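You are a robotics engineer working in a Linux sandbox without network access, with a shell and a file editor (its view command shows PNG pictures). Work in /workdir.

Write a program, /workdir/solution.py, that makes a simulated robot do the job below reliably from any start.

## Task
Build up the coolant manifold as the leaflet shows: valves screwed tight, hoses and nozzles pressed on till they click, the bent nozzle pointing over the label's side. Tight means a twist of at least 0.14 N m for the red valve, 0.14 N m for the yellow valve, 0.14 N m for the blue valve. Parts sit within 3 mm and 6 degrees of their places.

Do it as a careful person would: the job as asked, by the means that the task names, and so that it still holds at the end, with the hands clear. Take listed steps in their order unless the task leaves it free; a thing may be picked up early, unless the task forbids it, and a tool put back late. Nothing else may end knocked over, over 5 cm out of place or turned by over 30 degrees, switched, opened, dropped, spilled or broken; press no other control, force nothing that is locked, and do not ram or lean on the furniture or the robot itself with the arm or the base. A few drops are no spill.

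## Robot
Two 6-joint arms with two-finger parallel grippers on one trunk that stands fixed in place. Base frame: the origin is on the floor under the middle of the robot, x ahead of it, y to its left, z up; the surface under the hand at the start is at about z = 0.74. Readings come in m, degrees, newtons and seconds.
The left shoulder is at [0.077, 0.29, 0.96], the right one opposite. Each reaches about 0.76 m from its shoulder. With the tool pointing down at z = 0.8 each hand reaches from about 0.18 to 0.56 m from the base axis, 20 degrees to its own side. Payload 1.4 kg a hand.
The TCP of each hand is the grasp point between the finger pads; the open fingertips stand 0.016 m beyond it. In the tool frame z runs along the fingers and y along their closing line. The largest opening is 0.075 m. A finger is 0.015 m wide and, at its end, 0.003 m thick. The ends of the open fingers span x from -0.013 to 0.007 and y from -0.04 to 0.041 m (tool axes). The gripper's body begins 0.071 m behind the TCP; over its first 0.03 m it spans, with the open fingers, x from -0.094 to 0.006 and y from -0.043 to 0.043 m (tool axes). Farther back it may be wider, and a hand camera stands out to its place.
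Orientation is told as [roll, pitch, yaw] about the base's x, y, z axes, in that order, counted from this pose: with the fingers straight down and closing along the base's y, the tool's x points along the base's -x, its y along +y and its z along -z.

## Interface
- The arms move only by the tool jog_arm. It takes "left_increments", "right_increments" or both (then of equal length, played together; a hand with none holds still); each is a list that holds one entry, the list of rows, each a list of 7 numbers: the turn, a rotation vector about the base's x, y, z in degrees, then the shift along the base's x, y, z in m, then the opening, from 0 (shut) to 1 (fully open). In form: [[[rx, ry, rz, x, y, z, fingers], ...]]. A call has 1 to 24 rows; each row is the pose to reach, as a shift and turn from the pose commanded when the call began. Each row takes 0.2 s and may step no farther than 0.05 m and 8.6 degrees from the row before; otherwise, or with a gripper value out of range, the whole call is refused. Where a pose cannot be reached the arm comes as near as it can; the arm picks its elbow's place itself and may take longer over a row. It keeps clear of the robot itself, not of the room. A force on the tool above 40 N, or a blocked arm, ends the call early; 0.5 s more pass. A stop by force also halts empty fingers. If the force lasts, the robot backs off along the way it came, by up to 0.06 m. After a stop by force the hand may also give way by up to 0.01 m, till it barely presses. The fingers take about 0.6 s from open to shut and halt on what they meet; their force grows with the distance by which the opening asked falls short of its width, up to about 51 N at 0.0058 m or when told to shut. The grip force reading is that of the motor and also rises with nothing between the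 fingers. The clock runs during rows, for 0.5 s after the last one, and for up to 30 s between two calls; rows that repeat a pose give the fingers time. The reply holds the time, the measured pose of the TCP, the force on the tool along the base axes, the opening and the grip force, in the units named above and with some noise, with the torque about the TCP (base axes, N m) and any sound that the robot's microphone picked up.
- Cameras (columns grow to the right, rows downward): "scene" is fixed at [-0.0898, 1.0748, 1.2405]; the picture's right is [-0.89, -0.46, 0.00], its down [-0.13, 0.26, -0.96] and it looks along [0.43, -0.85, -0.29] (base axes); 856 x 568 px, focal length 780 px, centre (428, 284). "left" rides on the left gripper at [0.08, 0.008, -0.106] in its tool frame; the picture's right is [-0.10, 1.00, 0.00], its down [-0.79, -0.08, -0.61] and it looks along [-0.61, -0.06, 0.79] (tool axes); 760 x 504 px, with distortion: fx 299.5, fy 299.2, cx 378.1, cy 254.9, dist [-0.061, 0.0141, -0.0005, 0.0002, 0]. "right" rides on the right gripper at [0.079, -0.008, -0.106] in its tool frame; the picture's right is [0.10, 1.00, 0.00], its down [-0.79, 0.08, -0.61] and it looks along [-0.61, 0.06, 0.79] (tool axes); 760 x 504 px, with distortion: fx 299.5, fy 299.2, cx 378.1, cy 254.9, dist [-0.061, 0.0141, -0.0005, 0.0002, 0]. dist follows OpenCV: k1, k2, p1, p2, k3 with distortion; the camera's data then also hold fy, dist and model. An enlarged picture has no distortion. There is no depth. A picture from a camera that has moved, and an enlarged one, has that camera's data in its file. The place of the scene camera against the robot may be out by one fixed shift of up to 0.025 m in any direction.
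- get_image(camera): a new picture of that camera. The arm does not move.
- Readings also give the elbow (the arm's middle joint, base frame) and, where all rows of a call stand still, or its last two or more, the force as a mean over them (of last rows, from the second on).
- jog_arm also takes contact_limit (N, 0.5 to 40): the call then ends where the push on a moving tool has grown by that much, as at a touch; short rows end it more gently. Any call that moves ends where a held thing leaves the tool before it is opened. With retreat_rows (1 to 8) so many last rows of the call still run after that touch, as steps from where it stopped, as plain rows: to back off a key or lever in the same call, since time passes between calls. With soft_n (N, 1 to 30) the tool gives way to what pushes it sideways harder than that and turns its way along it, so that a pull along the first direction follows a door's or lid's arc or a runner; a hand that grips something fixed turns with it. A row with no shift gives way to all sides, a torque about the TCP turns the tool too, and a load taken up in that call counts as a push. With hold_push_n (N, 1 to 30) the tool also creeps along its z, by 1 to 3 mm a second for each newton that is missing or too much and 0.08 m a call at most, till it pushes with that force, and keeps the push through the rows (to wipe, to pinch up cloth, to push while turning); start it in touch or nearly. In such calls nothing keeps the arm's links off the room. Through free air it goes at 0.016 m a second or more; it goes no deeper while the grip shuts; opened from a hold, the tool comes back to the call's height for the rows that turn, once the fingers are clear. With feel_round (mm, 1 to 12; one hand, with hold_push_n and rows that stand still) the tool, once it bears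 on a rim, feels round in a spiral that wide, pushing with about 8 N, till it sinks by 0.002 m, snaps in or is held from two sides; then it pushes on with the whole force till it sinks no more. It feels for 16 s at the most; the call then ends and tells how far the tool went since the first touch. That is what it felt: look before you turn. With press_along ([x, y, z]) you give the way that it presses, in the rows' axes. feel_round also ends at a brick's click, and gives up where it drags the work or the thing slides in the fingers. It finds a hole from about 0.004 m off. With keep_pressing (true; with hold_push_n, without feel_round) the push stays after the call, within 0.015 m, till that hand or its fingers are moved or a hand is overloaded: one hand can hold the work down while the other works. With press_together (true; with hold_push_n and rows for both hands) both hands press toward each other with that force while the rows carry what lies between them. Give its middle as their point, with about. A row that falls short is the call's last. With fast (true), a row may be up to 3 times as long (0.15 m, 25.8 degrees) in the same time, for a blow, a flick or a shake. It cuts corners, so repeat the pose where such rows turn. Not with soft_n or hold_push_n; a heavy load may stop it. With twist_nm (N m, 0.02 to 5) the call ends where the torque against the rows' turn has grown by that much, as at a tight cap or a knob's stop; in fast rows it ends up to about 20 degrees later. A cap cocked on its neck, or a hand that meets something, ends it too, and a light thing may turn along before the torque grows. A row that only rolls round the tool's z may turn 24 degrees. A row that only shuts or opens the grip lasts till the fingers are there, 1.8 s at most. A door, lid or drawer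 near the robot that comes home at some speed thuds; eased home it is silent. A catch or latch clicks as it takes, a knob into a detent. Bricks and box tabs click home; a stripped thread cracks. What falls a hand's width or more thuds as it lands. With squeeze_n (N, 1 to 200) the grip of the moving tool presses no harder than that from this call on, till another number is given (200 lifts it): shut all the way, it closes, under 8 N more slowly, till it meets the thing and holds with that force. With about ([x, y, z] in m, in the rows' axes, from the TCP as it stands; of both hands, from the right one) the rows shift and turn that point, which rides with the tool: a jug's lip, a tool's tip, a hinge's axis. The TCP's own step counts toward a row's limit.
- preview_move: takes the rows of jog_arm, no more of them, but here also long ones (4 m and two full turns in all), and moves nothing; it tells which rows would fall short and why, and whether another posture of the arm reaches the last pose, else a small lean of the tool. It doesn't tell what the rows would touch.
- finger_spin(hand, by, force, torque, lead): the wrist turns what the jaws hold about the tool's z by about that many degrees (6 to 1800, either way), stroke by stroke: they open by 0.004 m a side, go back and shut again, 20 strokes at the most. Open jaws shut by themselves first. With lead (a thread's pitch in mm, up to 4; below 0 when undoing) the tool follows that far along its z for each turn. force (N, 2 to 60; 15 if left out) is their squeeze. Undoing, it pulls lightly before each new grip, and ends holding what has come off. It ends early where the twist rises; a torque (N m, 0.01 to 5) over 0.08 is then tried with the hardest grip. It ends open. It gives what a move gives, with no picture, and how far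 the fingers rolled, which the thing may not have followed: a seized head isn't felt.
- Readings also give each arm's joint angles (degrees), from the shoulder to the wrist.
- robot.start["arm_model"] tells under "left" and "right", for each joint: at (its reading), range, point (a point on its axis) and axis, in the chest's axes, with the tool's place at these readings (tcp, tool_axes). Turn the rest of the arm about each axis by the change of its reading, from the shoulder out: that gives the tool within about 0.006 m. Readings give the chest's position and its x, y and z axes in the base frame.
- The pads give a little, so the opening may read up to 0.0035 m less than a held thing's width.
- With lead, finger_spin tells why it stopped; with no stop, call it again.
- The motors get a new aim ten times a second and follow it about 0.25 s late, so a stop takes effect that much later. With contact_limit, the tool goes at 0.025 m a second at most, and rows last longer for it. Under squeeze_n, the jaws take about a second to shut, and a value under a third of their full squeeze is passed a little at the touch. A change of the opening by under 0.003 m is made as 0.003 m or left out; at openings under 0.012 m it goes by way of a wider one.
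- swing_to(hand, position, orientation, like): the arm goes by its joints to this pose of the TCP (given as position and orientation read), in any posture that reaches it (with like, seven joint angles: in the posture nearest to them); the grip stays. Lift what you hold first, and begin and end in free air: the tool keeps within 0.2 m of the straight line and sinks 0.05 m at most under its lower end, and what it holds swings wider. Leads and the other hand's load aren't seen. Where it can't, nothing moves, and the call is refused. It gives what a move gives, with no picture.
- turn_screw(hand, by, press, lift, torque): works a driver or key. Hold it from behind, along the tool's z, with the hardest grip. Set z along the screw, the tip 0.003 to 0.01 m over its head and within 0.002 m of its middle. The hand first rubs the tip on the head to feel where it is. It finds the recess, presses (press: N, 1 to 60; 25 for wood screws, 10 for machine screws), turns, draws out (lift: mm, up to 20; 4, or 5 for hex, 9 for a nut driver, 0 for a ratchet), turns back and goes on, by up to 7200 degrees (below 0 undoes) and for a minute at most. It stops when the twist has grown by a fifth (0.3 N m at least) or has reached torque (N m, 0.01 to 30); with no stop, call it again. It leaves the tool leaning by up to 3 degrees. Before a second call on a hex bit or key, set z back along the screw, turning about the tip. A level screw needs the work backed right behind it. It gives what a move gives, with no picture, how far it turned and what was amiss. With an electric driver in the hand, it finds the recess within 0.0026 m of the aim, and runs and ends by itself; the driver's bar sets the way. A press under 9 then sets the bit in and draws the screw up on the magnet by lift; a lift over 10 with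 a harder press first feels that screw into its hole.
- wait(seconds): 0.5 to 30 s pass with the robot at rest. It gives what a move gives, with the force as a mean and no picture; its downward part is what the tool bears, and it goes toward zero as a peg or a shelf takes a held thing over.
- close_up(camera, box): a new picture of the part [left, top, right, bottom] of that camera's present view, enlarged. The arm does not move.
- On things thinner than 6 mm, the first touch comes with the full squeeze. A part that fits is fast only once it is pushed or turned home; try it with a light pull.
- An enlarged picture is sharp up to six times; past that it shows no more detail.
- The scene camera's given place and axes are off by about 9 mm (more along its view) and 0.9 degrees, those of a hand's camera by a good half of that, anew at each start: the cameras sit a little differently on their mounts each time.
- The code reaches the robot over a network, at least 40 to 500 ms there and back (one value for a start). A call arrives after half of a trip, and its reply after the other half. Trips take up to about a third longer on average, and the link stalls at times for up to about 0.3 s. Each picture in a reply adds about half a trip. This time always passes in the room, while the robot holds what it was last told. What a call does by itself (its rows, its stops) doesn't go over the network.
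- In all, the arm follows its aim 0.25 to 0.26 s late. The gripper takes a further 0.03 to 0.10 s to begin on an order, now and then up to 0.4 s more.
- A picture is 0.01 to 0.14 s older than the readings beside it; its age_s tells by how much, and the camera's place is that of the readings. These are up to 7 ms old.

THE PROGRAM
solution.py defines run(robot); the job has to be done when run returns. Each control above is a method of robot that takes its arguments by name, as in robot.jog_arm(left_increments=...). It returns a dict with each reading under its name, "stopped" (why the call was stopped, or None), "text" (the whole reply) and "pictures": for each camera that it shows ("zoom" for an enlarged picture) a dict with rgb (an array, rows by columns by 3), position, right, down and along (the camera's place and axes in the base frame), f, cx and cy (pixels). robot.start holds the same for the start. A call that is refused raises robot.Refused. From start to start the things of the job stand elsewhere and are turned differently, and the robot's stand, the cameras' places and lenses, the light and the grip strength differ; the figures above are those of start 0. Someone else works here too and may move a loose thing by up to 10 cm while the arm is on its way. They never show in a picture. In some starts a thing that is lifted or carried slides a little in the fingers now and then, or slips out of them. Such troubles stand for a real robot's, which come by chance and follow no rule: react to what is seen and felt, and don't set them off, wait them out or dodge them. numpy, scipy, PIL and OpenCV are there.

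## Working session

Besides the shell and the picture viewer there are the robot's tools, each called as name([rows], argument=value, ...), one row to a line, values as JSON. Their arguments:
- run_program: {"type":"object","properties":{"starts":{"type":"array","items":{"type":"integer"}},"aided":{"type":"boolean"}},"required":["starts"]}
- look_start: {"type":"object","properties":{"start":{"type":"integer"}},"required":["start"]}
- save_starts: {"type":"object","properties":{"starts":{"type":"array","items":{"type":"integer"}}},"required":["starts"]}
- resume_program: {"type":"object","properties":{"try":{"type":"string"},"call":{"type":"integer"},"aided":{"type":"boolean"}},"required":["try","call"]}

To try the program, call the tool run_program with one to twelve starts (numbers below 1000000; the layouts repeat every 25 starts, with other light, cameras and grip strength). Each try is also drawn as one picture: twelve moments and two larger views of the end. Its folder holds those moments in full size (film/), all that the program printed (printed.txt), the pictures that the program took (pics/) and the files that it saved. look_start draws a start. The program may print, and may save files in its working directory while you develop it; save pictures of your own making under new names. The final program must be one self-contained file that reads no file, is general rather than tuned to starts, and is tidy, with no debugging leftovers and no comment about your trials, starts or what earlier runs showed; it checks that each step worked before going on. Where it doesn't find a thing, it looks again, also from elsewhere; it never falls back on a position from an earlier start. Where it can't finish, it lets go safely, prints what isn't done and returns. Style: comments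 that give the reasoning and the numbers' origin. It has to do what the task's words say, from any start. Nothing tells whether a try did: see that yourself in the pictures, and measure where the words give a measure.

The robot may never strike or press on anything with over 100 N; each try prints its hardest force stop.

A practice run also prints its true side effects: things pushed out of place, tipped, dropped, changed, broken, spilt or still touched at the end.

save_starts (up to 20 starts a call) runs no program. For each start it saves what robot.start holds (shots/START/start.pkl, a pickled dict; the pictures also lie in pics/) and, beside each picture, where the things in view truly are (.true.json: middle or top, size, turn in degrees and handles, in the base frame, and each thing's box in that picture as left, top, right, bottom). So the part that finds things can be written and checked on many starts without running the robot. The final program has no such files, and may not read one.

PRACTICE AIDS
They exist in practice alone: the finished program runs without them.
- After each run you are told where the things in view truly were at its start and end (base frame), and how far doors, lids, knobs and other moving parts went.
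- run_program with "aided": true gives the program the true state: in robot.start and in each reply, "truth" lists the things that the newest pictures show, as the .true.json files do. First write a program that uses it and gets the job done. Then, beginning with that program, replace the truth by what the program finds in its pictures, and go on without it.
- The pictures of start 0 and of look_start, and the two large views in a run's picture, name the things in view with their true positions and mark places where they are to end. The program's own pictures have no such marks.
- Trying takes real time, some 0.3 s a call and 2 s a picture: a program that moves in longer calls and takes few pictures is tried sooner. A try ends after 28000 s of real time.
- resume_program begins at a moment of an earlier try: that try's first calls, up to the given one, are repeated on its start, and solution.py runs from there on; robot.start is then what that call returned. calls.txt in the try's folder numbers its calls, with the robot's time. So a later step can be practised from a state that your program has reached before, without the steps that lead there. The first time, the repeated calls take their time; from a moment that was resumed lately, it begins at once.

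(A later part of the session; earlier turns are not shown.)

```bash
cd /workdir/dev; cat world.py shapes.py calib.py dbg.py y2.py
```

```text
from parts import *
#BEGIN
def solid(x, y, z, radius=0.0):
    """A box (ranges in mm) whose sides are grown by radius; with no extent in x and y it is a cylinder."""
    low, high = np.array([x, y, z], float).T / 1000
    return pose(p=(low + high) / 2), (high - low) / 2, radius / 1000


def cylinder(z0, z1, radius, y=0.0):
    return solid((0, 0), (y, y), (z0, z1), radius)


def solids_of(kind, T):
    length = kind.length * 1000
    own = {'valve': [cylinder(9, 23, 13.9), cylinder(23, 49, 12.2), cylinder(0, 61, 7)],
           'hose': [cylinder(0, length - 16, 11), cylinder(0, length, 7)],
           'nozzle': [cylinder(0, 17, 11), cylinder(0, length, 6.5)]}[kind.family]
    if not kind.round:
        own.append(solid((0, 0), (-13, 13), (27, 43), 3) if kind.colour == 'yellow' else solid((-18, 0), (0, 0), (25, 34), 4))
    return [(T @ frame, half, radius) for frame, half, radius in own]


MANIFOLD_SOLIDS = ([solid((-19.5, 19.5), (-105, 105), (-20, BLOCK_TOP)), solid((-23.5, 23.5), (-129, 129), (-20, 3)),
                    solid((-15, 15), (-123, 123), (-20, 6)), solid((-8, 8), (-113, -105), (-20, 22))]
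                   + [cylinder(0, RING_TOP, RING_RADIUS, port[1] * 1000) for port in PORTS.values()])
STAND = solid((-300, 165), (-500, 500), (0, 900))


def distance_to(solids, P):
    nearest = np.full(P.shape[:-1], 1.0)
    for frame, half, radius in solids:
        d = np.abs((P - frame[:3, 3]) @ frame[:3, :3]) - half
        across = np.hypot(np.maximum(d[..., 0], 0), np.maximum(d[..., 1], 0)) + np.minimum(np.maximum(d[..., 0], d[..., 1]), 0) - radius
        nearest = np.minimum(nearest, np.hypot(np.maximum(across, 0), np.maximum(d[..., 2], 0)) + np.minimum(np.maximum(across, d[..., 2]), 0))
    return nearest


def hand_balls(gap):
    """The hand as balls (x, y, z, radius) in the tool frame; the fingers' balls are points on their faces."""
    balls = []
    for back in (0, 7, 15, 24, 35, 50, 70, 87):
        edge, thick = np.interp(back, [0, 35, 70], [-11, -42, -94]), 3.5 + 0.2 * back + 0.0015 * back ** 2
        for x in np.linspace(6, edge, 3 + back // 15):
            balls += [(x, side * (gap * 500 + out), 16 - back, 0) for side in (-1, 1) for out in (0, thick)]
    balls += [(x, y, -86, 18) for x in (-80, -44, -8) for y in (-30, 0, 30)]
    balls += [(-44, 0, -125, 42), (-44, 0, -175, 42), (20, 0, -122, 13), (50, 0, -118, 13), (85, 0, -112, 21)]
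    return np.array(balls) / 1000


def wrist_balls(hand, T):
    """The wrist as balls in the base frame, for tool poses T: its tilt motor stands 88 mm out from the hand's axis."""
    centre = T[..., :3, 3] + T[..., :3, :3] @ WRIST_IN_TOOL
    across = unit(np.cross(UP, centre - [0.06, 0.3 * SIDE[hand], 0]))
    out = unit(np.cross(T[..., :3, 2], across))
    back = np.cross(out, across)
    places = [centre + a * out + b * back for a, b in ((0.042, 0), (0.068, 0), (0.02, 0.07))]
    return np.stack(places, -2), np.array([0.042, 0.042, 0.054])


class Clutter:
    """A height map of all that stands on the bench and is neither the manifold nor a part."""
    CELL, CORNER, SHAPE = 0.0025, np.array([0.15, -0.7]), (320, 560)
    LEVELS = np.r_[0.016, 0.024, np.arange(0.035, 0.3, 0.03)]

    def __init__(self):
        self.grid = self.CORNER + self.CELL * np.stack(np.indices(self.SHAPE), -1)
        self.votes = np.zeros(self.SHAPE + (4,), np.float32)
        self.distances = None

    def add(self, view, known, weight=1.0):
        """A cell is taken where the picture shows no bench both at its foot and 10 mm over it."""
        C = view.camera
        bench = np.maximum(view.map('bench'), known)
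        level = np.median(view.smooth[::4, ::4, 1][view.map('bench')[::4, ::4] > 0.5].tolist() or [120])
        paper = view.map('wood') < 0.5
        paper = (paper & (view.smooth.min(2) > 1.15 * level)).astype(np.float32)
        free, usable = 0, 1
        for height in (0.001, 0.011):
            P = apply(inv(C), np.concatenate([self.grid, np.full(self.SHAPE + (1,), TABLE + height)], -1))
            uv = view.project(P)
            inside = view.inside(uv, 2) & (P[..., 2] > 0.55 * np.linalg.norm(P, axis=-1))
            free = np.maximum(free, inside * (sample(view.map('bench'), uv) > 0.5))
            usable = usable * inside * (sample(known, uv) == 0)
        usable = np.maximum(usable, free)
        steep = weight * usable * ((C[2, 3] - TABLE) / np.linalg.norm(P, axis=-1)) ** 4
        taken = 1 - free
        self.votes += np.stack([2 * free, taken, taken * sample(view.map('wood'), uv), taken * sample(paper, uv)], -1) * steep[..., None]
        self.distances = None

    def forget(self, points):
        """Clear the cells under a part that was taken for clutter before it was found."""
        mask = np.zeros(self.SHAPE, np.uint8)
        draw(mask, ((points[:, :2] - self.CORNER) / self.CELL)[:, ::-1])
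        self.votes[(grown(mask, 4) > 0) & (self.votes[..., 2] < 0.5 * self.votes[..., 1])] = 0
        self.distances = None

    def heights(self):
        free, taken, wood, paper = np.moveaxis(self.votes, -1, 0)
        solid_ = cv2.morphologyEx((taken > free).astype(np.uint8), cv2.MORPH_OPEN, np.ones((3, 3), np.uint8))
        share = lambda votes: cv2.blur(votes * solid_, (9, 9)) / (cv2.blur(taken * solid_, (9, 9)) + 1e-9)
        heights = np.where(share(wood) > 0.3, 0.016, 0.035) * solid_
        heights[cv2.distanceTransform(solid_, cv2.DIST_L2, 5) * self.CELL > 0.022] += 0.008
        sheet = cv2.morphologyEx((solid_ * share(paper) > 0.3).astype(np.uint8), cv2.MORPH_OPEN, np.ones((9, 9), np.uint8))
        sheet[self.grid[..., 0] < 0.5] = 0
        behind = np.maximum.accumulate(grown(sheet, 4) & grown(solid_, 0), 0)
        return np.maximum(heights, np.minimum(1.4 * self.CELL * behind.cumsum(0), 0.29))

    def distance(self, P):
        if self.distances is None:
            heights = self.heights()
            self.distances = np.stack([cv2.distanceTransform((heights <= below).astype(np.uint8), cv2.DIST_L2, 5)
                                       for below in np.r_[0, self.LEVELS[:-1] + 1e-4]], -1) * self.CELL - self.CELL
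        i, j = np.moveaxis(np.clip(np.round((P[..., :2] - self.CORNER) / self.CELL), 0, np.array(self.SHAPE) - 1).astype(int), -1, 0)
        across, over = np.minimum(self.distances[i, j], 1), (P[..., 2:] - TABLE - self.LEVELS).astype(np.float32)
        return np.where((across > 0) & (over > 0), np.hypot(across, over), np.maximum(across, over)).min(-1)


class World:
    def __init__(self, calibration):
        self.calibration, self.clutter = calibration, Clutter()
        self.loose, self.placed, self.built = {}, {}, {}

    @property
    def manifold(self):
        return self.calibration.manifold

    def supposing(self, loose=(), built=()):
        """The same world with some parts put elsewhere or fitted."""
        other = copy.copy(self)
        other.built = {**self.built, **dict(built)}
        other.loose = {kind: T for kind, T in {**self.loose, **dict(loose)}.items() if kind not in other.built}
        return other

    def fixed_body(self):
        return MANIFOLD + [piece for kind, T in self.built.items() for piece in placed(kind.body, T)]

    def solids(self, without=()):
        M = self.manifold
        things = [(kind, M @ T) for kind, T in {**self.built, **self.placed}.items()] + list(self.loose.items())
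        return ([STAND] + [(M @ frame, half, radius) for frame, half, radius in MANIFOLD_SOLIDS]
                + [piece for kind, T in things if kind not in without for piece in solids_of(kind, T)])

    def distance(self, P, without=()):
        """From points to the nearest thing on the bench, or 0.06 where nothing is nearer than that."""
        nearest = np.minimum(self.clutter.distance(P), 0.11)
        flat, out = P.reshape(-1, 3), nearest.reshape(-1)
        for piece in self.solids(without):
            reach = np.abs(piece[0][:3, :3]) @ (piece[1] + [piece[2], piece[2], 0]) + 0.08
            near = np.nonzero((np.abs(flat - piece[0][:3, 3]) < reach).all(1))[0]
            out[near] = np.minimum(out[near], distance_to([piece], flat[near]))
        return nearest

    def clearance(self, arm, T, balls, without=(), floor=True):
        """The least room round the wrist and these balls of the hand, for each tool pose."""
        wrist, radii = wrist_balls(arm.hand, T)
        P = np.concatenate([apply(T, balls[:, :3]), wrist], -2)
        nearest = self.distance(P, without)
        return ((np.minimum(nearest, P[..., 2] - TABLE) if floor else nearest) - np.r_[balls[:, 3], radii]).min(-1)

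    def route(self, arm, goal, balls, without=()):
        """Joint waypoints to the goal that keep 30 mm from everything, except as they leave and arrive."""
        start, lift = arm.q, np.array([0, -1.0, 0, 0, 0, 0])
        high = np.array([0, -10, 95, 20, 0, 0])
        routes = [[goal]] + [[(start + goal) / 2 + angle * lift, goal] for angle in (8, 16, 26)]
        routes += [[start + a * lift, goal + b * lift, goal] for a, b in ((8, 8), (4, 18), (18, 4), (18, 18), (30, 30), (45, 45))]
        for keep in ([1, 0, 0, 0, 1, 1], [1, 0, 0, 1, 1, 1], [1, 0.5, 0.5, 0.5, 1, 1]):
            routes.append([high + keep * (start - high), high + keep * (goal - high), goal])
        best = None
        for route in routes:
            T = arm.fk(subdivide(arm.hand, [start] + route, 0.015, 6))
            room = self.clearance(arm, T, balls, without)
            gone = np.r_[0, np.cumsum(np.linalg.norm(np.diff(T[:, :3, 3], axis=0), axis=1))]
            needed = np.minimum(0.03, np.minimum(0.7 * room[0] + 0.15 * gone, 0.7 * room[-1] + 0.15 * (gone[-1] - gone)))
            spare = (room - needed)[1:-1].min(initial=1.0)
            if best is None or spare > best[0]:
                best = spare, route
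            if spare >= 0:
                break
        return best[1]
from vis import *
#BEGIN
COLOURS = ('red', 'yellow', 'blue')
PORT_SPACING, RING_RADIUS, BLOCK_TOP, RING_TOP = 75.0, 15.8, 28.0, 39.7
SPOUT_HEIGHT, SPOUT_LENGTH = 29.6, 21.6
PORTS = {colour: np.array([0, k * PORT_SPACING, RING_TOP]) / 1000 for colour, k in zip(COLOURS, (1, 0, -1))}
RINGS = [(lathe([(BLOCK_TOP, RING_RADIUS), (RING_TOP - 1, RING_RADIUS), (RING_TOP, RING_RADIUS - 1)])
          + port * [1, 1, 0], colour) for colour, port in PORTS.items()]


def ball(top):
    return lathe([(top - 12, 5), (top - 9.5, 6.5), (top - 7, 7), (top - 5, 7), (top - 2.5, 6.2), (top - 1, 5.27), (top, 3.9)])


def valve(colour):
    return [(lathe([(0, 4.9), (2.5, 4.9)]), 'brass'), (lathe([(2.5, 5.7), (9, 5.7)]), None),
            (lathe([(9, 13), (10, 13.9), (22, 13.9), (23, 13)]), 'brass'),
            (lathe([(23, 11), (47, 11), (49, 9)]), colour), (lathe([(31.3, 12.4), (38.5, 12.4)]), colour),
            (ball(61), colour)]


def hose(links):
    body = [(lathe([(0, 10.2), (0.7, 11), (12, 11), (16.3, 6.4)]), 'grey')]
    body += [(lathe([(z, 10.4), (z + 1, 11), (z + 7.8, 11), (z + 15.8, 6.7)]), 'grey') for z in 16 * np.arange(1, links + 1)]
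    return body + [(ball(27.5 + 16 * links), 'grey')]


def nozzle(colour):
    body = [lathe([(0, 10.3), (0.7, 11), (12.1, 11)]), lathe([(12.1, 10.45), (15, 10.45), (20.8, 6.8)])]
    if colour == 'red':
        body += [lathe([(20.8, 6.8), (44.5, 2.85)])]
    elif colour == 'yellow':
        body += [np.vstack([block([-3.1, 3.1], [-5.4, 5.4], [20.8]), block([-3.3, 3.3], [-15.7, 15.7], [39.7, 41.8]),
                            block([-2.7, 2.7], [-15.1, 15.1], [42.4])])]
    else:
        body += [lathe([(20.8, 6.85), (35.6, 6.85), (37.9, 4.4)]),
                 apply(pose(rot([0, -90, 0]), SPOUT_HEIGHT / 1000 * UP), lathe([(3, 5.55), (SPOUT_LENGTH, 3.4)]))]
    return [(points, colour) for points in body]


def finger(side, gap, grow=0.0):
    """One finger in the tool frame: a triangular plate, flat inside, thickening toward its root."""
    inner = gap * 500 - grow
    return np.vstack([block([x0 - grow, 6 + grow], [side * inner, side * (inner + thick + 2 * grow)], [z])
                      for x0, thick, z in ((-6, 3, 16 + grow), (-94, 30, -71))])


def gripper(gap, grow=0.0):
    return [(finger(side, gap, grow), None) for side in (-1, 1)] + [(block([-94, 8], [-50, 50], [-100, -66]), None)]
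from core import *
#BEGIN
def blobs(view, colour, least):
    count, _, stats, centres = cv2.connectedComponentsWithStats((view.map(colour) > 0.5).astype(np.uint8))
    return [(centres[k], stats[k, 4]) for k in range(1, count) if stats[k, 4] >= least]


def ring_guesses(view):
    """Poses of the manifold in the camera's frame, from pairs of spots that may be two of its rings."""
    C = view.camera
    spots = {colour: [(C[:3, :3] @ view.ray(uv), area) for uv, area in blobs(view, colour, 60)] for colour in COLOURS}
    found = []
    for one, other in itertools.combinations(COLOURS, 2):
        for (a, area_a), (b, area_b), slope in itertools.product(spots[one], spots[other], (-0.15, -0.07, 0, 0.07, 0.15)):
            normal = np.array([0, slope, 1])
            if max(a @ normal, b @ normal) > -0.1:
                continue
            A, B = -a / (a @ normal), -b / (b @ normal)
            scale = (PORTS[one] - PORTS[other])[1] / np.linalg.norm(A - B)
            areas = np.array([area_a / (a @ normal) ** 2, area_b / (b @ normal) ** 2]) * (scale / view.f[0]) ** 2
            along = unit(A - B)
            up = unit(UP - along * along[2])
            M = pose(np.stack([np.cross(along, up), along, up], 1), C[:3, 3] + scale * A - along * PORTS[one][1] - 0.036 * up)
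            if 3e-4 < areas.min() and areas.max() < 2.5e-3 and abs(M[2, 3] - TABLE) < 0.06:
                X = inv(C) @ M
                match = [sample(view.map(colour), view.project(apply(X, 0.85 * points[32:64] + 0.15 * PORTS[colour]))[None]).mean()
                         for points, colour in RINGS]
                found.append((min(match) + sum(match), X))
    return [X for match, X in sorted(found, key=lambda entry: -entry[0])[:3] if match > 2.2]


def spread(degrees, metres):
    return np.diag(np.r_[np.radians(np.broadcast_to(degrees, 3)), np.broadcast_to(metres, 3)] ** 2)


def find_rings(view):
    for X in ring_guesses(view):
        X, covariance, share = fit([(view, view.hidden)], RINGS, X, spread(8, 0.02), (12, 8, 6, 4, 3, 3, 3))
        if share > 0.75:
            return X, covariance
    return None


def find_tips(views):
    view = views[0]
    X = inv(view.arm.read_mount)
    bright = np.sort([v.rgb.sum(2) for v in views], 0)[-2]
    bright = cv2.resize(bright, None, fx=4, fy=4, interpolation=cv2.INTER_CUBIC)
    tips = []
    for side in (-1, 1):
        u, v = np.round(4 * view.project(apply(X, [-0.01, side * (view.gap / 2 + 0.004), -0.025]))).astype(int)
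        tip = np.round(4 * view.project(apply(X, APEX * [1, side, 1] + [0, side * view.gap / 2, 0]))).astype(int)
        dark, light = np.median(bright[v - 8:v + 8, u - 8:u + 8]), np.percentile(bright[tip[1] - 160:tip[1], tip[0] - 120:tip[0] + 120], 15)
        labels = cv2.connectedComponents((bright < (dark + light) / 2).astype(np.uint8))[1]
        rows, columns = np.nonzero(labels[:, tip[0] - 120:tip[0] + 120] == labels[v, u])
        if not len(rows) or abs(rows.min() - tip[1]) > 120:
            return None
        tips.append([columns[rows < rows.min() + 6].mean() + tip[0] - 120 + 0.5, rows.min()])
    return np.array(tips) / 4 - 0.5


def departures(X0, X):
    D = inv(X0) @ X
    return np.concatenate([Rotation.from_matrix(D[:, :3, :3]).as_rotvec(), D[:, :3, 3]], 1)


class Calibration:
    def __init__(self, arms):
        self.arms, self.place = arms, None
        self.sightings = {arm: [] for arm in arms}

    @staticmethod
    def pose_of(place):
        return pose(rot([0, 0, place[2]]), [place[0] / 1000, place[1] / 1000, TABLE])

    @property
    def manifold(self):
        return self.pose_of(self.place)

    def add(self, view, X, covariance):
        weight = np.linalg.cholesky(inv(covariance + spread([0.2, 1.0, 0.2], 0.0007)))
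        self.sightings[view.arm].append((view.read, view.way, X, weight))
        if self.place is None:
            M = view.camera @ X
            self.place = np.r_[M[:2, 3] * 1000, np.degrees(np.arctan2(M[1, 0], M[0, 0]))]
        self.solve()

    def misfit(self, arm, place, errors, robust=None):
        parts = [errors / ERROR_SPREAD]
        mount = true_mount(arm.read_mount, errors)
        if arm.tips is not None:
            tips = [APEX * [1, side, 1] + [0, side * 0.0375, 0] for side in (-1, 1)]
            parts.append((arm.lens.project(apply(inv(mount), tips)) - arm.tips).ravel() / 0.7)
        if self.sightings[arm]:
            read, way, X, weight = (np.array(column) for column in zip(*self.sightings[arm]))
            expected = inv(true_tool(arm.hand, true_joints(read, way, errors), errors) @ mount) @ self.pose_of(place)
            parts.append(np.einsum('nij,ni->nj', weight, departures(X, expected)).ravel())
        return np.concatenate(parts)

    def solve(self):
        for scale in (30, 8, 3, 3):
            H, g = 1e-6 * np.eye(33), np.zeros(33)
            for n, arm in enumerate(self.arms):
                x = np.r_[self.place, arm.errors]
                r = self.misfit(arm, x[:3], x[3:])
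                J = np.stack([(self.misfit(arm, y[:3], y[3:]) - r) / 0.01 for y in x + 0.01 * np.eye(18)], 1)
                w = 1 / (1 + (r / scale) ** 2)
                count = 6 * len(self.sightings[arm])
                if count:
                    w[-count:] /= np.repeat(1 + ((r[-count:].reshape(-1, 6) ** 2).sum(1) / (3 * scale) ** 2) ** 2, 6)
                index = np.r_[0:3, 3 + 15 * n:18 + 15 * n]
                H[np.ix_(index, index)] += (J.T * w) @ J
                g[index] += (J.T * w) @ r
            step = np.linalg.solve(H, g)
            self.place = self.place - step[:3]
            for n, arm in enumerate(self.arms):
                arm.errors = arm.errors - step[3 + 15 * n:18 + 15 * n]


SURVEY = [((0.25, 0.40, 0.97), 10, 0), ((0.44, 0.38, 1.00), 5, 16), ((0.54, 0.30, 1.02), 0, 30),
          ((0.50, 0.07, 1.01), -15, 31), ((0.40, 0.06, 0.97), -10, 14), ((0.28, 0.08, 0.96), -25, 0)]
#BEGIN
import os, sys, io, traceback
np.set_printoptions(precision=2, suppress=True, linewidth=200)
OUT = open('out.txt', 'w'); STATE = dict(n=0, t=0.0, pics=0)
def note(*a):
    print('[%d %.0fs]' % (STATE['n'], STATE['t']), *a, file=OUT); OUT.flush()
def show(tag, view, items, hidden=None):
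    img = view.rgb.astype('u1').copy()
    if hidden is not None:
        img[cv2.morphologyEx(hidden, cv2.MORPH_GRADIENT, np.ones((2, 2), 'u1')) > 0] = (255, 255, 255)
    for body, X in items: overlay(view, body, X, hidden, img)
    cv2.putText(img, '%d %s' % (STATE['n'], tag), (8, 24), 0, 0.8, (255, 255, 0), 2)
    cv2.imwrite('v%03d_%s.jpg' % (STATE['n'], tag), img[..., ::-1])
    pickle.dump(dict(hand=view.arm.hand, gap=view.gap, way=view.way, read=view.read, jpg=cv2.imencode('.jpg', view.rgb.astype('u1'), [cv2.IMWRITE_JPEG_QUALITY, 97])[1], f=view.f, centre=view.centre, dist=view.dist,
                     items=[X for _, X in items], errors=view.arm.errors), open('d%03d_%s.pkl' % (STATE['n'], tag), 'wb'))
def lag(arm, command, reply):
    d = departure(fk(arm.hand, arm.read)[0], fk(arm.hand, command)[0])
    print(STATE['n'], arm.hand, round(1000 * np.linalg.norm(d[3:]), 1), round(np.degrees(np.linalg.norm(d[:3])), 1), int(bool(reply['stopped'])), *(command - arm.read).round(2), *arm.read.round(1), file=LAGS); LAGS.flush()
LAGS = open('lags.txt', 'w')
class Rec:
    def __init__(s, robot): s.robot, s.start, s.Refused = robot, robot.start, robot.Refused; s.log = open('replies.txt', 'w')
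    def __getattr__(s, name):
        f = getattr(s.robot, name)
        def g(**k):
            r = f(**k)
            if name != 'preview_move': STATE['n'] += 1
            STATE['t'] = r.get('time', STATE['t'])
            print('###', STATE['n'], name, {a: b for a, b in k.items() if 'increments' not in a}, '\n', r.get('text'), file=s.log); s.log.flush()
            return r
        return g
class P(pickle.Pickler):
    def persistent_id(s, o):
        if isinstance(o, Kind): return ('kind', KINDS.index(o))
        if isinstance(o, np.ndarray) and o.ndim == 3 and o.shape == (320, 560, 4) and os.path.exists('votes.npy') and STATE.get('votes') == float(o.sum()): return ('votes', os.path.abspath('votes.npy'))
        if isinstance(o, Rec): return ('robot', 0)
        if isinstance(o, np.ndarray) and o.ndim == 3 and o.size > 300000 and o.shape[2] != 4: return ('none', 0)
def checkpoint(job, name, **extra):
    import gzip
    if not os.path.exists('votes.npy'): np.save('votes.npy', job.world.clutter.votes); STATE['votes'] = float(job.world.clutter.votes.sum())
    d, job.world.clutter.distances = job.world.clutter.distances, None
    with gzip.open('ck_%s.pkl' % name, 'wb', 1) as f:
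        P(f).dump(dict(state=dict(STATE), job=job.__dict__, **extra))
    job.world.clutter.distances = d
def restore(cls, robot, path):
    class U(pickle.Unpickler):
        def persistent_load(s, i): return KINDS[i[1]] if i[0] == 'kind' else robot if i[0] == 'robot' else np.load(os.path.dirname(path) + '/votes.npy') if i[0] == 'votes' else None
        def find_class(s, m, n): return globals()[n] if n in globals() and not m.startswith(('numpy', 'builtins')) else super().find_class(m, n)
    import gzip
    d = U(gzip.open(path, 'rb')).load(); STATE.update(d.pop('state'))
    job = cls.__new__(cls); job.__dict__.update(d.pop('job'))
    job.world.clutter.distances = None; job.world.clutter.grid = Clutter().grid
    return job, d
import types
_m = types.ModuleType('devsol'); sys.modules['devsol'] = _m
for _n, _c in list(globals().items()):
    if isinstance(_c, type) and _c.__module__ == __name__: _c.__module__ = 'devsol'; setattr(_m, _n, _c)
def run(robot):
    try: go(Rec(robot))
    except Exception: note(traceback.format_exc())
def resume(robot):
    t=robot.start['time']; path=None
    for run_ in open('/workdir/dev/resume.txt').read().split():
        for line in open('/workdir/runs/%s/calls.txt'%run_):
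            w=line.split()
            if w[0].isdigit() and abs(float(w[1])-t)<0.11 and os.path.exists('/workdir/runs/%s/ck_%03d.pkl'%(run_,int(w[0]))): path='/workdir/runs/%s/ck_%03d.pkl'%(run_,int(w[0]))
    note('resume',t,path)
    J=restore(Job,robot,path)[0]; J.__dict__.setdefault('fast',set()); return J
def truth(arm,name):
    r=arm.robot.get_image(camera=arm.hand)
    t=r.get('truth'); t=t.get('things',t) if isinstance(t,dict) else t
    note('   TRUTH',[(x['centre'],x['yaw'],x.get('tilt')) for x in t if name in x['name']])
def go(robot):
    if robot.start['time']>1: J=resume(robot)
    else: J=Job(robot); J.survey(); checkpoint(J,'%03d'%STATE['n'])
    try: J.build()
    finally:
        for a in J.arms: J.park(a)
```

```bash
cd /workdir/dev; cat vis.py parts.py
```

```text
from kin import *
#BEGIN
def ramp(x, zero, one):
    return np.clip((x - zero) / (one - zero), 0.0, 1.0)


def chroma(rgb):
    logs = np.log(rgb + 4.0)
    return logs[..., 0] - logs[..., 1], logs[..., 2] - logs[..., 1]


def likeness(rgb, colour, cast):
    u, v = chroma(rgb)
    u, v = u - cast[0], v - cast[1]
    hue, strength = np.degrees(np.arctan2(v, u)), np.hypot(u, v)
    green = -(0.86 * u + 0.51 * v)
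    if colour == 'red':
        return ramp(hue, -40, -28) * ramp(hue, 30, 15) * ramp(strength, 0.2, 0.5)
    if colour == 'yellow':
        return ramp(hue, -115, -100) * ramp(hue, -58, -68) * ramp(strength, 0.35, 0.7)
    if colour == 'brass':
        return ramp(hue, -115, -100) * ramp(hue, -40, -52) * ramp(strength, 0.35, 0.7)
    if colour == 'blue':
        return ramp(hue, 85, 105) * ramp(hue, 170, 150) * ramp(strength, 0.15, 0.35)
    if colour == 'wood':
        return ramp(hue, -76, -68) * ramp(hue, -28, -38) * ramp(strength, 0.15, 0.3) * ramp(strength, 1.3, 1.0)
    if colour == 'bench':
        return ramp(green, 0.09, 0.16) * ramp(np.abs(0.51 * u - 0.86 * v), 0.22, 0.12)
    if colour == 'grey':
        return ramp(green, 0.18, 0.10) * ramp(strength, 0.28, 0.16)
    return np.ones_like(u)


def colour_cast(rgb):
    smooth = cv2.blur(rgb.astype(np.float32), (3, 3))[::2, ::2]
    u, v = chroma(smooth)
    green = (u < -0.08) & (u > -0.45) & (v < -0.03) & (v > -0.4) & (smooth[..., 1] > 70)
    return np.array([np.median(u[green]) + 0.2, np.median(v[green]) + 0.12])


class Picture:
    def __init__(self, data, cast):
        self.rgb = data['rgb'].astype(np.float32)
        self.smooth = cv2.GaussianBlur(self.rgb, (0, 0), 0.7)
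        self.size = np.array(self.rgb.shape[1::-1])
        self.f = np.array([data['f'], data.get('fy', data['f'])])
        self.centre = np.array([data['cx'], data['cy']]) - 0.5
        self.dist = data.get('dist')
        self.cast = cast
        self.maps = {}

    def project(self, P):
        xy = P[..., :2] / np.maximum(P[..., 2:], 0.005)
        if self.dist is not None:
            k1, k2, p1, p2, _ = self.dist
            x, y = xy[..., 0], xy[..., 1]
            r2 = np.minimum(x * x + y * y, 3.0)
            s = 1 + k1 * r2 + k2 * r2 * r2
            xy = np.stack([x * s + 2 * p1 * x * y + p2 * (r2 + 2 * x * x),
                           y * s + 2 * p2 * x * y + p1 * (r2 + 2 * y * y)], -1)
        return xy * self.f + self.centre

    def ray(self, uv):
        uv = np.asarray(uv, float)
        xy = (uv - self.centre) / self.f
        for _ in range(6):
            P = np.concatenate([xy, np.ones_like(xy[..., :1])], -1)
            xy = xy + (uv - self.project(P)) / self.f
        return P

    def inside(self, uv, border=0):
        return ((uv >= border) & (uv <= self.size - 1 - border)).all(-1)

    def map(self, colour):
        if colour not in self.maps:
            self.maps[colour] = likeness(self.smooth, colour, self.cast).astype(np.float32)
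        return self.maps[colour]


def sample(image, uv):
    uv = uv.astype(np.float32)
    return cv2.remap(image, uv[..., 0], uv[..., 1], cv2.INTER_LINEAR, borderMode=cv2.BORDER_REPLICATE)


def lathe(profile_mm, n=32):
    a = np.arange(n) * 2 * np.pi / n
    z, r = np.array(profile_mm, float).T / 1000
    r = r[:, None] * (1 + (1 - np.cos(np.pi / n)) * 2 / 3)
    return np.stack(np.broadcast_arrays(r * np.cos(a), r * np.sin(a), z[:, None]), -1).reshape(-1, 3)


def block(x, y, z):
    return np.array([[a, b, c] for a in x for b in y for c in z], float) / 1000


def placed(body, T):
    return [(apply(T, points), colour) for points, colour in body]


def draw(mask, uv, value=1):
    hull = cv2.convexHull(np.clip(uv, -4000, 4000).astype(np.float32))
    cv2.fillConvexPoly(mask, np.round(hull * 8).astype(np.int32), value, shift=3)


def silhouette(picture, body, X):
    mask = np.zeros(picture.rgb.shape[:2], np.uint8)
    for points, _ in body:
        P = apply(X, points)
        P = P[P[:, 2] > 0.01]
        if len(P) > 3:
            draw(mask, picture.project(P))
    return mask


def outline(picture, body, X, hidden=None, count=260):
    rims = []
    mask = silhouette(picture, [piece for piece in body if piece[1] != 'metal'], X)
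    for points, colour in body:
        P = apply(X, points)
        if colour is None or P[:, 2].min() < 0.02:
            continue
        order = cv2.convexHull((P[:, :2] / P[:, 2:]).astype(np.float32), returnPoints=False).ravel()
        ring = points[np.append(order, order[0])]
        run = np.append(0, np.cumsum(np.linalg.norm(np.diff(picture.project(apply(X, ring)), axis=0), axis=1)))
        rims.append((ring, run, colour))
    spacing = max(2.0, min(8.0, sum(run[-1] for _, run, _ in rims) / count))
    found = [np.zeros((0, 3)), np.zeros((0, 2)), np.zeros(0, 'U6')]
    for ring, run, colour in rims:
        at = np.arange(0.5 * spacing, run[-1], spacing)[:, None] + [0, -1, 1]
        P = np.stack([np.interp(at, run, ring[:, k], period=run[-1]) for k in range(3)], -1)
        uv = picture.project(apply(X, P.reshape(-1, 3))).reshape(-1, 3, 2)
        along = unit(uv[:, 2] - uv[:, 1] + 1e-9)
        normal = np.stack([along[:, 1], -along[:, 0]], -1)
        keep = picture.inside(uv[:, 0], 4)
        x, y = np.clip(np.round(uv[:, 0] + 2.2 * normal), 0, picture.size - 1).astype(int).T
        keep &= mask[y, x] == 0
        if hidden is not None:
            keep &= hidden[y, x] == 0
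        found = [np.concatenate(pair) for pair in zip(found, (P[keep, 0], normal[keep], np.full(keep.sum(), colour, 'U6')))]
    return found


def find_edges(picture, uv, normal, colours, reach, per_mm):
    deep = int(np.clip(2 * per_mm, 3, 20))
    steps = np.arange(-reach - deep - 1, reach + deep + 2)
    line = uv[:, None] + steps[:, None] * normal[:, None]
    along = normal[:, None, ::-1] * [1, -1]
    rgb = sum(sample(picture.smooth, line + k * along) for k in (-1, 0, 1)) / 3
    root = np.sqrt(rgb + 10)
    slope = np.linalg.norm(np.roll(root, -1, 1) - np.roll(root, 1, 1), axis=2)
    same = np.zeros(line.shape[:2])
    for colour in set(colours):
        same[colours == colour] = likeness(rgb[colours == colour], colour, picture.cast)

    def at(values, offset):
        return values[:, deep + 1 + offset:][:, :2 * reach + 1]

    def most(values, offsets):
        return np.maximum.reduce([at(values, k) for k in offsets])

    before, here, after = at(slope, -1), at(slope, 0), at(slope, 1)
    sharp = np.maximum(here - np.minimum(at(slope, -3), at(slope, 3)), 0)
    coloured = (np.minimum(here / 1.2, 1 + here / 20) * (0.03 + most(same, range(-deep, -1)))
                * (1 - 0.93 * at(same, 3)))
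    plain = (np.minimum(sharp / 0.5, 1 + sharp / 20) * (0.25 + 0.75 * most(same, range(-deep, -1)))
             * (1 - 0.5 * at(same, 3)))
    if deep > 5:
        plain *= 1 - 0.6 * ramp(most(slope, range(4, deep * 2 // 3 + 1)), 0.3, 0.7)
    score = np.where(np.isin(colours, ('grey', 'metal'))[:, None], plain, coloured)
    score *= (here >= before) & (here >= after) & (here > 0.2)
    offsets = np.arange(-reach, reach + 1)
    score *= np.exp(-0.75 * (offsets / reach) ** 2)
    best = score.argmax(1)
    rows = np.arange(len(best))
    a, b, c = before[rows, best], here[rows, best], after[rows, best]
    shift = offsets[best] + np.clip(0.5 * (a - c) / np.minimum(a - 2 * b + c, -1e-6), -0.5, 0.5)
    return shift, np.minimum(score[rows, best] * 2.5, 1.0)


def nudge(X, step):
    return X @ pose(Rotation.from_rotvec(step[:3]).as_matrix(), step[3:])


def departure(X0, X):
    D = inv(X0) @ X
    return np.r_[Rotation.from_matrix(D[:3, :3]).as_rotvec(), D[:3, 3]]


def edge_terms(picture, body, X, hidden, reach):
    points, normal, colours = outline(picture, body, X, hidden)
    if not len(points):
        return np.zeros((0, 6)), np.zeros(0), np.zeros(0)
    uv = picture.project(apply(X, points))
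    per_mm = picture.f[0] / np.median(apply(X, points)[:, 2]) / 1000
    shift, weight = find_edges(picture, uv, normal, colours, reach, per_mm)
    motions = [np.cross(axis, points) for axis in np.eye(3)] + list(np.eye(3))
    J = np.stack([((picture.project(apply(X, points + 1e-6 * m)) - uv) * normal).sum(1) / 1e-6 for m in motions], 1)
    return J, shift, weight


def fit(views, body, X, spread, reaches=(12, 8, 5, 3, 3, 3), X0=None):
    X0 = X if X0 is None else X0
    prior = inv(spread)
    for reach in reaches:
        J, shift, weight = (np.concatenate(t) for t in zip(*[edge_terms(p, body, X, h, reach) for p, h in views]))
        step, off = np.zeros(6), departure(X0, X)
        for scale in (reach, reach / 2, max(reach / 4, 0.7), max(reach / 6, 0.6)):
            w = weight / (1 + ((shift - J @ step) / scale) ** 2) ** 2 / max(2.0, reach / 2) ** 2
            H = (J.T * w) @ J + prior
            step = np.linalg.solve(H, (J.T * w) @ shift - prior @ off)
        X = nudge(X, step)
    good = (np.abs(shift - J @ step) < 1.3) & (weight > 0.3)
    return X, inv(H), good.sum() / max(len(good), 20)
#END
def camera_pose(p):
    R=np.array([p['right'],p['down'],p['along']]).T; u,_,v=np.linalg.svd(R)
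    return pose(u@v,p['position'])
def overlay(picture,body,X,hidden=None,img=None,reach=3):
    img=picture.rgb.astype('u1').copy() if img is None else img
    P,n,c=outline(picture,body,X,hidden)
    if not len(P): return img
    uv=picture.project(apply(X,P)); s,w=find_edges(picture,uv,n,c,reach,picture.f[0]/np.median(apply(X,P)[:,2])/1000)
    for a,b,ww in zip(uv,s,w): cv2.circle(img,tuple(np.round(a*8).astype(int)),10,(0,255,255) if abs(b)<1.3 and ww>.3 else (255,0,255),-1,shift=3)
    return img
from calib import *
#BEGIN
class Kind:
    """A part: its shape, and how it lies on a level top (tilt of its axis, turns about it, height of its middle)."""

    def __init__(self, name, body, colour, length, tilt, height, rolls=(0,)):
        self.name, self.body, self.colour, self.length = name, body, colour, length / 1000
        self.family = name.split()[1]
        self.round = self.family != 'nozzle' or colour == 'red'
        self.points = np.vstack([points for points, _ in body])
        self.middle = np.array([0, 0, self.length / 2])
        self.tilt, self.rolls = tilt, rolls
        self.rests = [pose(rot([0, 0, heading]) @ rot([0, tilt, 0]) @ rot([0, 0, roll]), [0, 0, TABLE + height / 1000])
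                      @ pose(p=-self.middle) for heading in range(0, 360, 12) for roll in rolls]
        if self.family != 'valve':
            self.rests += [pose(rot([0, 0, heading]), [0, 0, TABLE + (0.012 if self.family == 'hose' else 0)])
                           for heading in range(0, 1 if self.round else 360, 20)]


VALVES = [Kind(colour + ' valve', valve(colour), colour, 61, 97, 13) for colour in COLOURS]
HOSES = [Kind(name + ' hose', hose(links), 'grey', 27.5 + 16 * links, 90, 11)
         for name, links in (('long', 4), ('short', 2), ('medium', 3))]
NOZZLES = [Kind('jet nozzle', nozzle('red'), 'red', 45, 104, 8), Kind('fan nozzle', nozzle('yellow'), 'yellow', 43, 104, 9),
           Kind('bent nozzle', nozzle('blue'), 'blue', 38, 100, 9.5, (105, -105))]
KINDS = VALVES + HOSES + NOZZLES
MANIFOLD = RINGS + [(block([-19.5, 19.5], [-105, 105], [0, BLOCK_TOP]), None), (block([-23.5, 23.5], [-129, 129], [0, 3]), None),
                    (block([-8, 8], [-113, -105], [6, 22]), None)]


def evidence(view, colour):
    """How much each pixel looks like this colour of part; hoses are told from paper and steel by being dark."""
    if colour != 'grey':
        return view.map(colour)
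    if 'hose' not in view.maps:
        bench = np.median(view.smooth[::4, ::4, 1][view.map('bench')[::4, ::4] > 0.5].tolist() or [120])
        view.maps['hose'] = view.map('grey') * ramp(view.smooth[..., 1] / bench, 1.3, 1.05).astype(np.float32)
    return view.maps['hose']


class Patch:
    """The surroundings of one spot, as a camera aimed straight at it would show them, at 1.25 mm a pixel."""

    def __init__(self, view, spot, hidden, half=64):
        self.view, self.spot = view, spot
        self.axes = Rotation.align_vectors([unit(spot)], [UP])[0].as_matrix()
        self.f, self.half = np.linalg.norm(spot) / 0.00125, half
        grid = np.stack(np.meshgrid(*[np.arange(-half, half + 1)] * 2), -1)
        self.uv = view.project(self.ray(grid + half))
        self.seen = (view.inside(self.uv) & (sample(hidden, self.uv) == 0)).astype(np.float32)
        self.maps = {}

    def ray(self, uv):
        return np.concatenate([(uv - self.half) / self.f, np.ones_like(uv[..., :1])], -1) @ self.axes.T

    def project(self, P):
        P = P @ self.axes
        return P[..., :2] / P[..., 2:] * self.f + self.half

    def gain(self, colour):
        """+1 where a pixel has the colour, -1 where it has not, 0 where it is hidden."""
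        if colour not in self.maps:
            self.maps[colour] = (2 * sample(evidence(self.view, colour), self.uv) - 1) * self.seen
        return self.maps[colour]

    def stencils(self, body, X):
        masks = {}
        for points, colour in sorted(body, key=lambda piece: -apply(X, piece[0].mean(0))[2]):
            uv = self.project(apply(X, points))
            for other in masks.values():
                draw(other, uv, 0)
            draw(masks.setdefault(colour or 'brass', np.zeros(self.seen.shape, np.uint8)), uv)
        return masks

    def match(self, body, X, reach):
        """Slide the body's silhouette across the line of sight to where it covers most of its colours."""
        masks = self.stencils(body, X)
        x, y, w, h = cv2.boundingRect(sum(masks.values()))
        if not w:
            return -np.inf, X
        score = sum(cv2.matchTemplate(np.pad(self.gain(colour), reach)[y:y + h + 2 * reach, x:x + w + 2 * reach],
                                      mask[y:y + h, x:x + w].astype(np.float32), cv2.TM_CCORR) for colour, mask in masks.items())
        _, best, _, at = cv2.minMaxLoc(score)
        return best, shifted(X, self.axes[:, :2] @ (np.array(at) - reach) * 0.00125)

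    def slide(self, kind, T, reach):
        """The same for a part at T in the base frame, which stays at its height."""
        C = self.view.camera
        score, X = self.match(kind.body, inv(C) @ T, reach)
        middle = apply(X, kind.middle)
        scale = (apply(T, kind.middle)[2] - C[2, 3]) / min(C[2, :3] @ middle, -0.001)
        return score, shifted(X, middle * (np.clip(scale, 0.8, 1.25) - 1))

    def spill(self, kind, X):
        """Pixels of the part's colour from 2 to 6 mm outside its silhouette: many where it is a piece of something larger."""
        whole = sum(self.stencils(kind.body, X).values())
        return (self.gain(kind.colour)[grown(whole, 5) > grown(whole, 2)] > 0).sum()

    def judge(self, body, X):
        """Pixels explained, their share of the visible silhouette, and the share of the silhouette that is visible."""
        masks = self.stencils(body, X)
        score = sum((self.gain(colour) * mask).sum() for colour, mask in masks.items())
        whole = sum(masks.values())
        seen = (whole * self.seen).sum()
        return score, score / max(seen, 1), seen / max(whole.sum(), 1)


class Sighting:
    def __init__(self, kind, view, X, covariance, edges, score, cover, visible):
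        self.kind, self.view, self.X, self.covariance = kind, view, X, covariance
        self.edges, self.score, self.cover, self.visible = edges, score, cover, visible
        self.merit = score * (0.25 + edges)
        self.good = min(cover, edges) > (0.55 if visible > 0.5 else 0.68) and visible > 0.25

    @property
    def pose(self):
        return self.view.camera @ self.X

    @property
    def middle(self):
        return apply(self.pose, self.kind.middle)

    def compare(self, views):
        """Add up what this reading explains in all these pictures, near ones counting most; it may be 4 mm off in each."""
        pose_, total, weights = self.pose, 0.0, 1.0
        for view, hidden in views:
            X = inv(view.camera) @ pose_
            middle = apply(X, self.kind.middle)
            if middle[2] > 0.1 and view.inside(view.project(middle), 5):
                patch = Patch(view, middle, hidden, 48)
                score, X = patch.match(self.kind.body, X, 4)
                weight = min(1, 0.35 / middle[2]) ** 2
                total += weight * max(0, score - 1.5 * patch.spill(self.kind, X))
                weights += weight * patch.judge(self.kind.body, X)[2]
        self.support = total / weights * ramp(self.edges, 0.4, 1.0) * (1 + 0.3 * self.visible)

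    def covered_by(self, other):
        """Whether the other part, if it is there, accounts for the pixels that this reading comes from."""
        X = inv(self.view.camera) @ other.pose
        if np.linalg.norm(np.cross(apply(X, other.kind.middle), unit(apply(self.X, self.kind.middle)))) > 0.07:
            return False
        own = silhouette(self.view, self.kind.body, self.X)
        return (own & grown(silhouette(self.view, other.kind.body, X), 4)).sum() > 0.45 * own.sum()


def refine(kind, view, X, hidden, degrees=8, metres=0.005, first=4.0):
    """Fit the part's outline, starting from X, which is known to these degrees and metres in the base's axes."""
    middle = apply(X, kind.middle)
    axes = np.kron(np.eye(2), (view.camera @ X)[:3, :3])
    prior = axes.T @ spread(degrees, metres) @ axes
    if kind.round:
        prior[2], prior[:, 2], prior[2, 2] = 0, 0, 1e-8
    per_mm = view.f[0] / middle[2] / 1000
    reaches = [max(3, round(mm * per_mm)) for mm in first * np.array([1, 1, 0.6, 0.4, 0.25, 0.1, 0])]
    centred = pose(p=kind.middle)
    X, covariance, edges = fit([(view, hidden)], placed(kind.body, inv(centred)), X @ centred, prior, reaches)
    X = X @ inv(centred)
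    return Sighting(kind, view, X, covariance, edges, *Patch(view, middle, hidden).judge(kind.body, X))


def identify(view, uv, kinds, hidden):
    """Those of these kinds of part, lying or standing, that best explain what the picture shows round this pixel."""
    C = view.camera
    patch = Patch(view, apply(inv(C), view.onto(uv, TABLE + 0.011)), hidden)
    sightings = []
    for kind in kinds:
        tries = []
        for rest in kind.rests:
            middle = apply(rest, kind.middle)
            tries.append(patch.slide(kind, shifted(rest, view.onto(uv, middle[2]) - middle), 20))
        tries.sort(key=lambda entry: -entry[0])
        taken = []
        for score, X in tries:
            same = [X[:3, 2] @ Y[:3, 2] > 0.85 and (kind.round or X[:3, 0] @ Y[:3, 0] > 0.7) for Y in taken]
            if score > max(80, 0.7 * tries[0][0]) and len(taken) < 3 and not any(same):
                taken.append(X)
        sightings += [refine(kind, view, X, hidden) for X in taken]
    best = max([seen.merit for seen in sightings], default=0)
    return [seen for seen in sightings if seen.merit > 0.55 * best and seen.cover > 0.4 and seen.edges > 0.45]


def on_seat(view, hidden, kind, poses):
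    """The reading, if there is one, that the part stands at one of these poses."""
    X = [inv(view.camera) @ T for T in poses]
    if not X or not view.inside(view.project(apply(X[0], kind.middle)), 10):
        return []
    patch = Patch(view, apply(X[0], kind.middle), hidden)
    X = max((patch.match(kind.body, start, 4) for start in X), key=lambda tried: tried[0])[1]
    seen = refine(kind, view, X, hidden, degrees=[4, 4, 10], metres=0.003)
    return [seen] if seen.cover > 0.4 and seen.edges > 0.45 else []


def grown(mask, pixels):
    return cv2.dilate(mask, cv2.getStructuringElement(cv2.MORPH_ELLIPSE, (2 * round(pixels) + 1,) * 2))


def spots(view, colour, hidden):
    """Pixels in the middle of part-sized patches of this colour that border on the bench."""
    C = view.camera
    per_mm = view.f[0] / np.linalg.norm(view.onto(view.size / 2, TABLE) - C[:3, 3]) / 1000
    mask = ((evidence(view, colour) > 0.5) & (hidden == 0)).astype(np.uint8)
    mask = cv2.morphologyEx(mask, cv2.MORPH_OPEN, np.ones((max(3, round(3 * per_mm)),) * 2, np.uint8))
    count, labels, stats, centres = cv2.connectedComponentsWithStats(mask)
    found = []
    for k in np.nonzero(stats[1:, 4] > 40)[0] + 1:
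        P = view.onto(centres[k], TABLE + 0.011)
        scale = view.f[0] / apply(inv(C), P)[2] / 1000
        if 150 < stats[k, 4] / scale ** 2 < 6000 and np.linalg.norm(P - C[:3, 3]) < 0.6:
            own = (labels == k).astype(np.uint8)
            rim = (grown(own, 5 * scale) > grown(own, 2 * scale)) & (hidden == 0)
            if rim.any() and view.map('bench')[rim].mean() > 0.3:
                found.append(centres[k])
    return found


def find_parts(views, kinds, seats=None):
    """The poses of these kinds of part in (view, hidden pixels) pairs. One picture can't tell a standing hose from
    one that lies pointing away, so every reading of every picture is held against all the other pictures."""
    found = {}
    for colour in sorted({kind.colour for kind in kinds}):
        alike = [kind for kind in kinds if kind.colour == colour]
        sightings = [seen for view, hidden in views for uv in spots(view, colour, hidden) for seen in identify(view, uv, alike, hidden)]
        for (view, hidden), kind in itertools.product(views, alike):
            sightings += on_seat(view, hidden, kind, (seats or {}).get(kind, []))
        for seen in sightings:
            seen.compare(views)
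        sightings.sort(key=lambda seen: -seen.support)
        best = 0, {}
        for order in itertools.permutations(alike):
            chosen = {}
            for kind in order:
                for seen in sightings:
                    if seen.kind is kind and seen.support > 0 and not any(
                            seen.covered_by(other) or other.covered_by(seen) for other in chosen.values()):
                        chosen[kind] = seen
                        break
            best = max(best, (sum(seen.support for seen in chosen.values()), chosen), key=lambda entry: entry[0])
        found.update(best[1])
    return found
```

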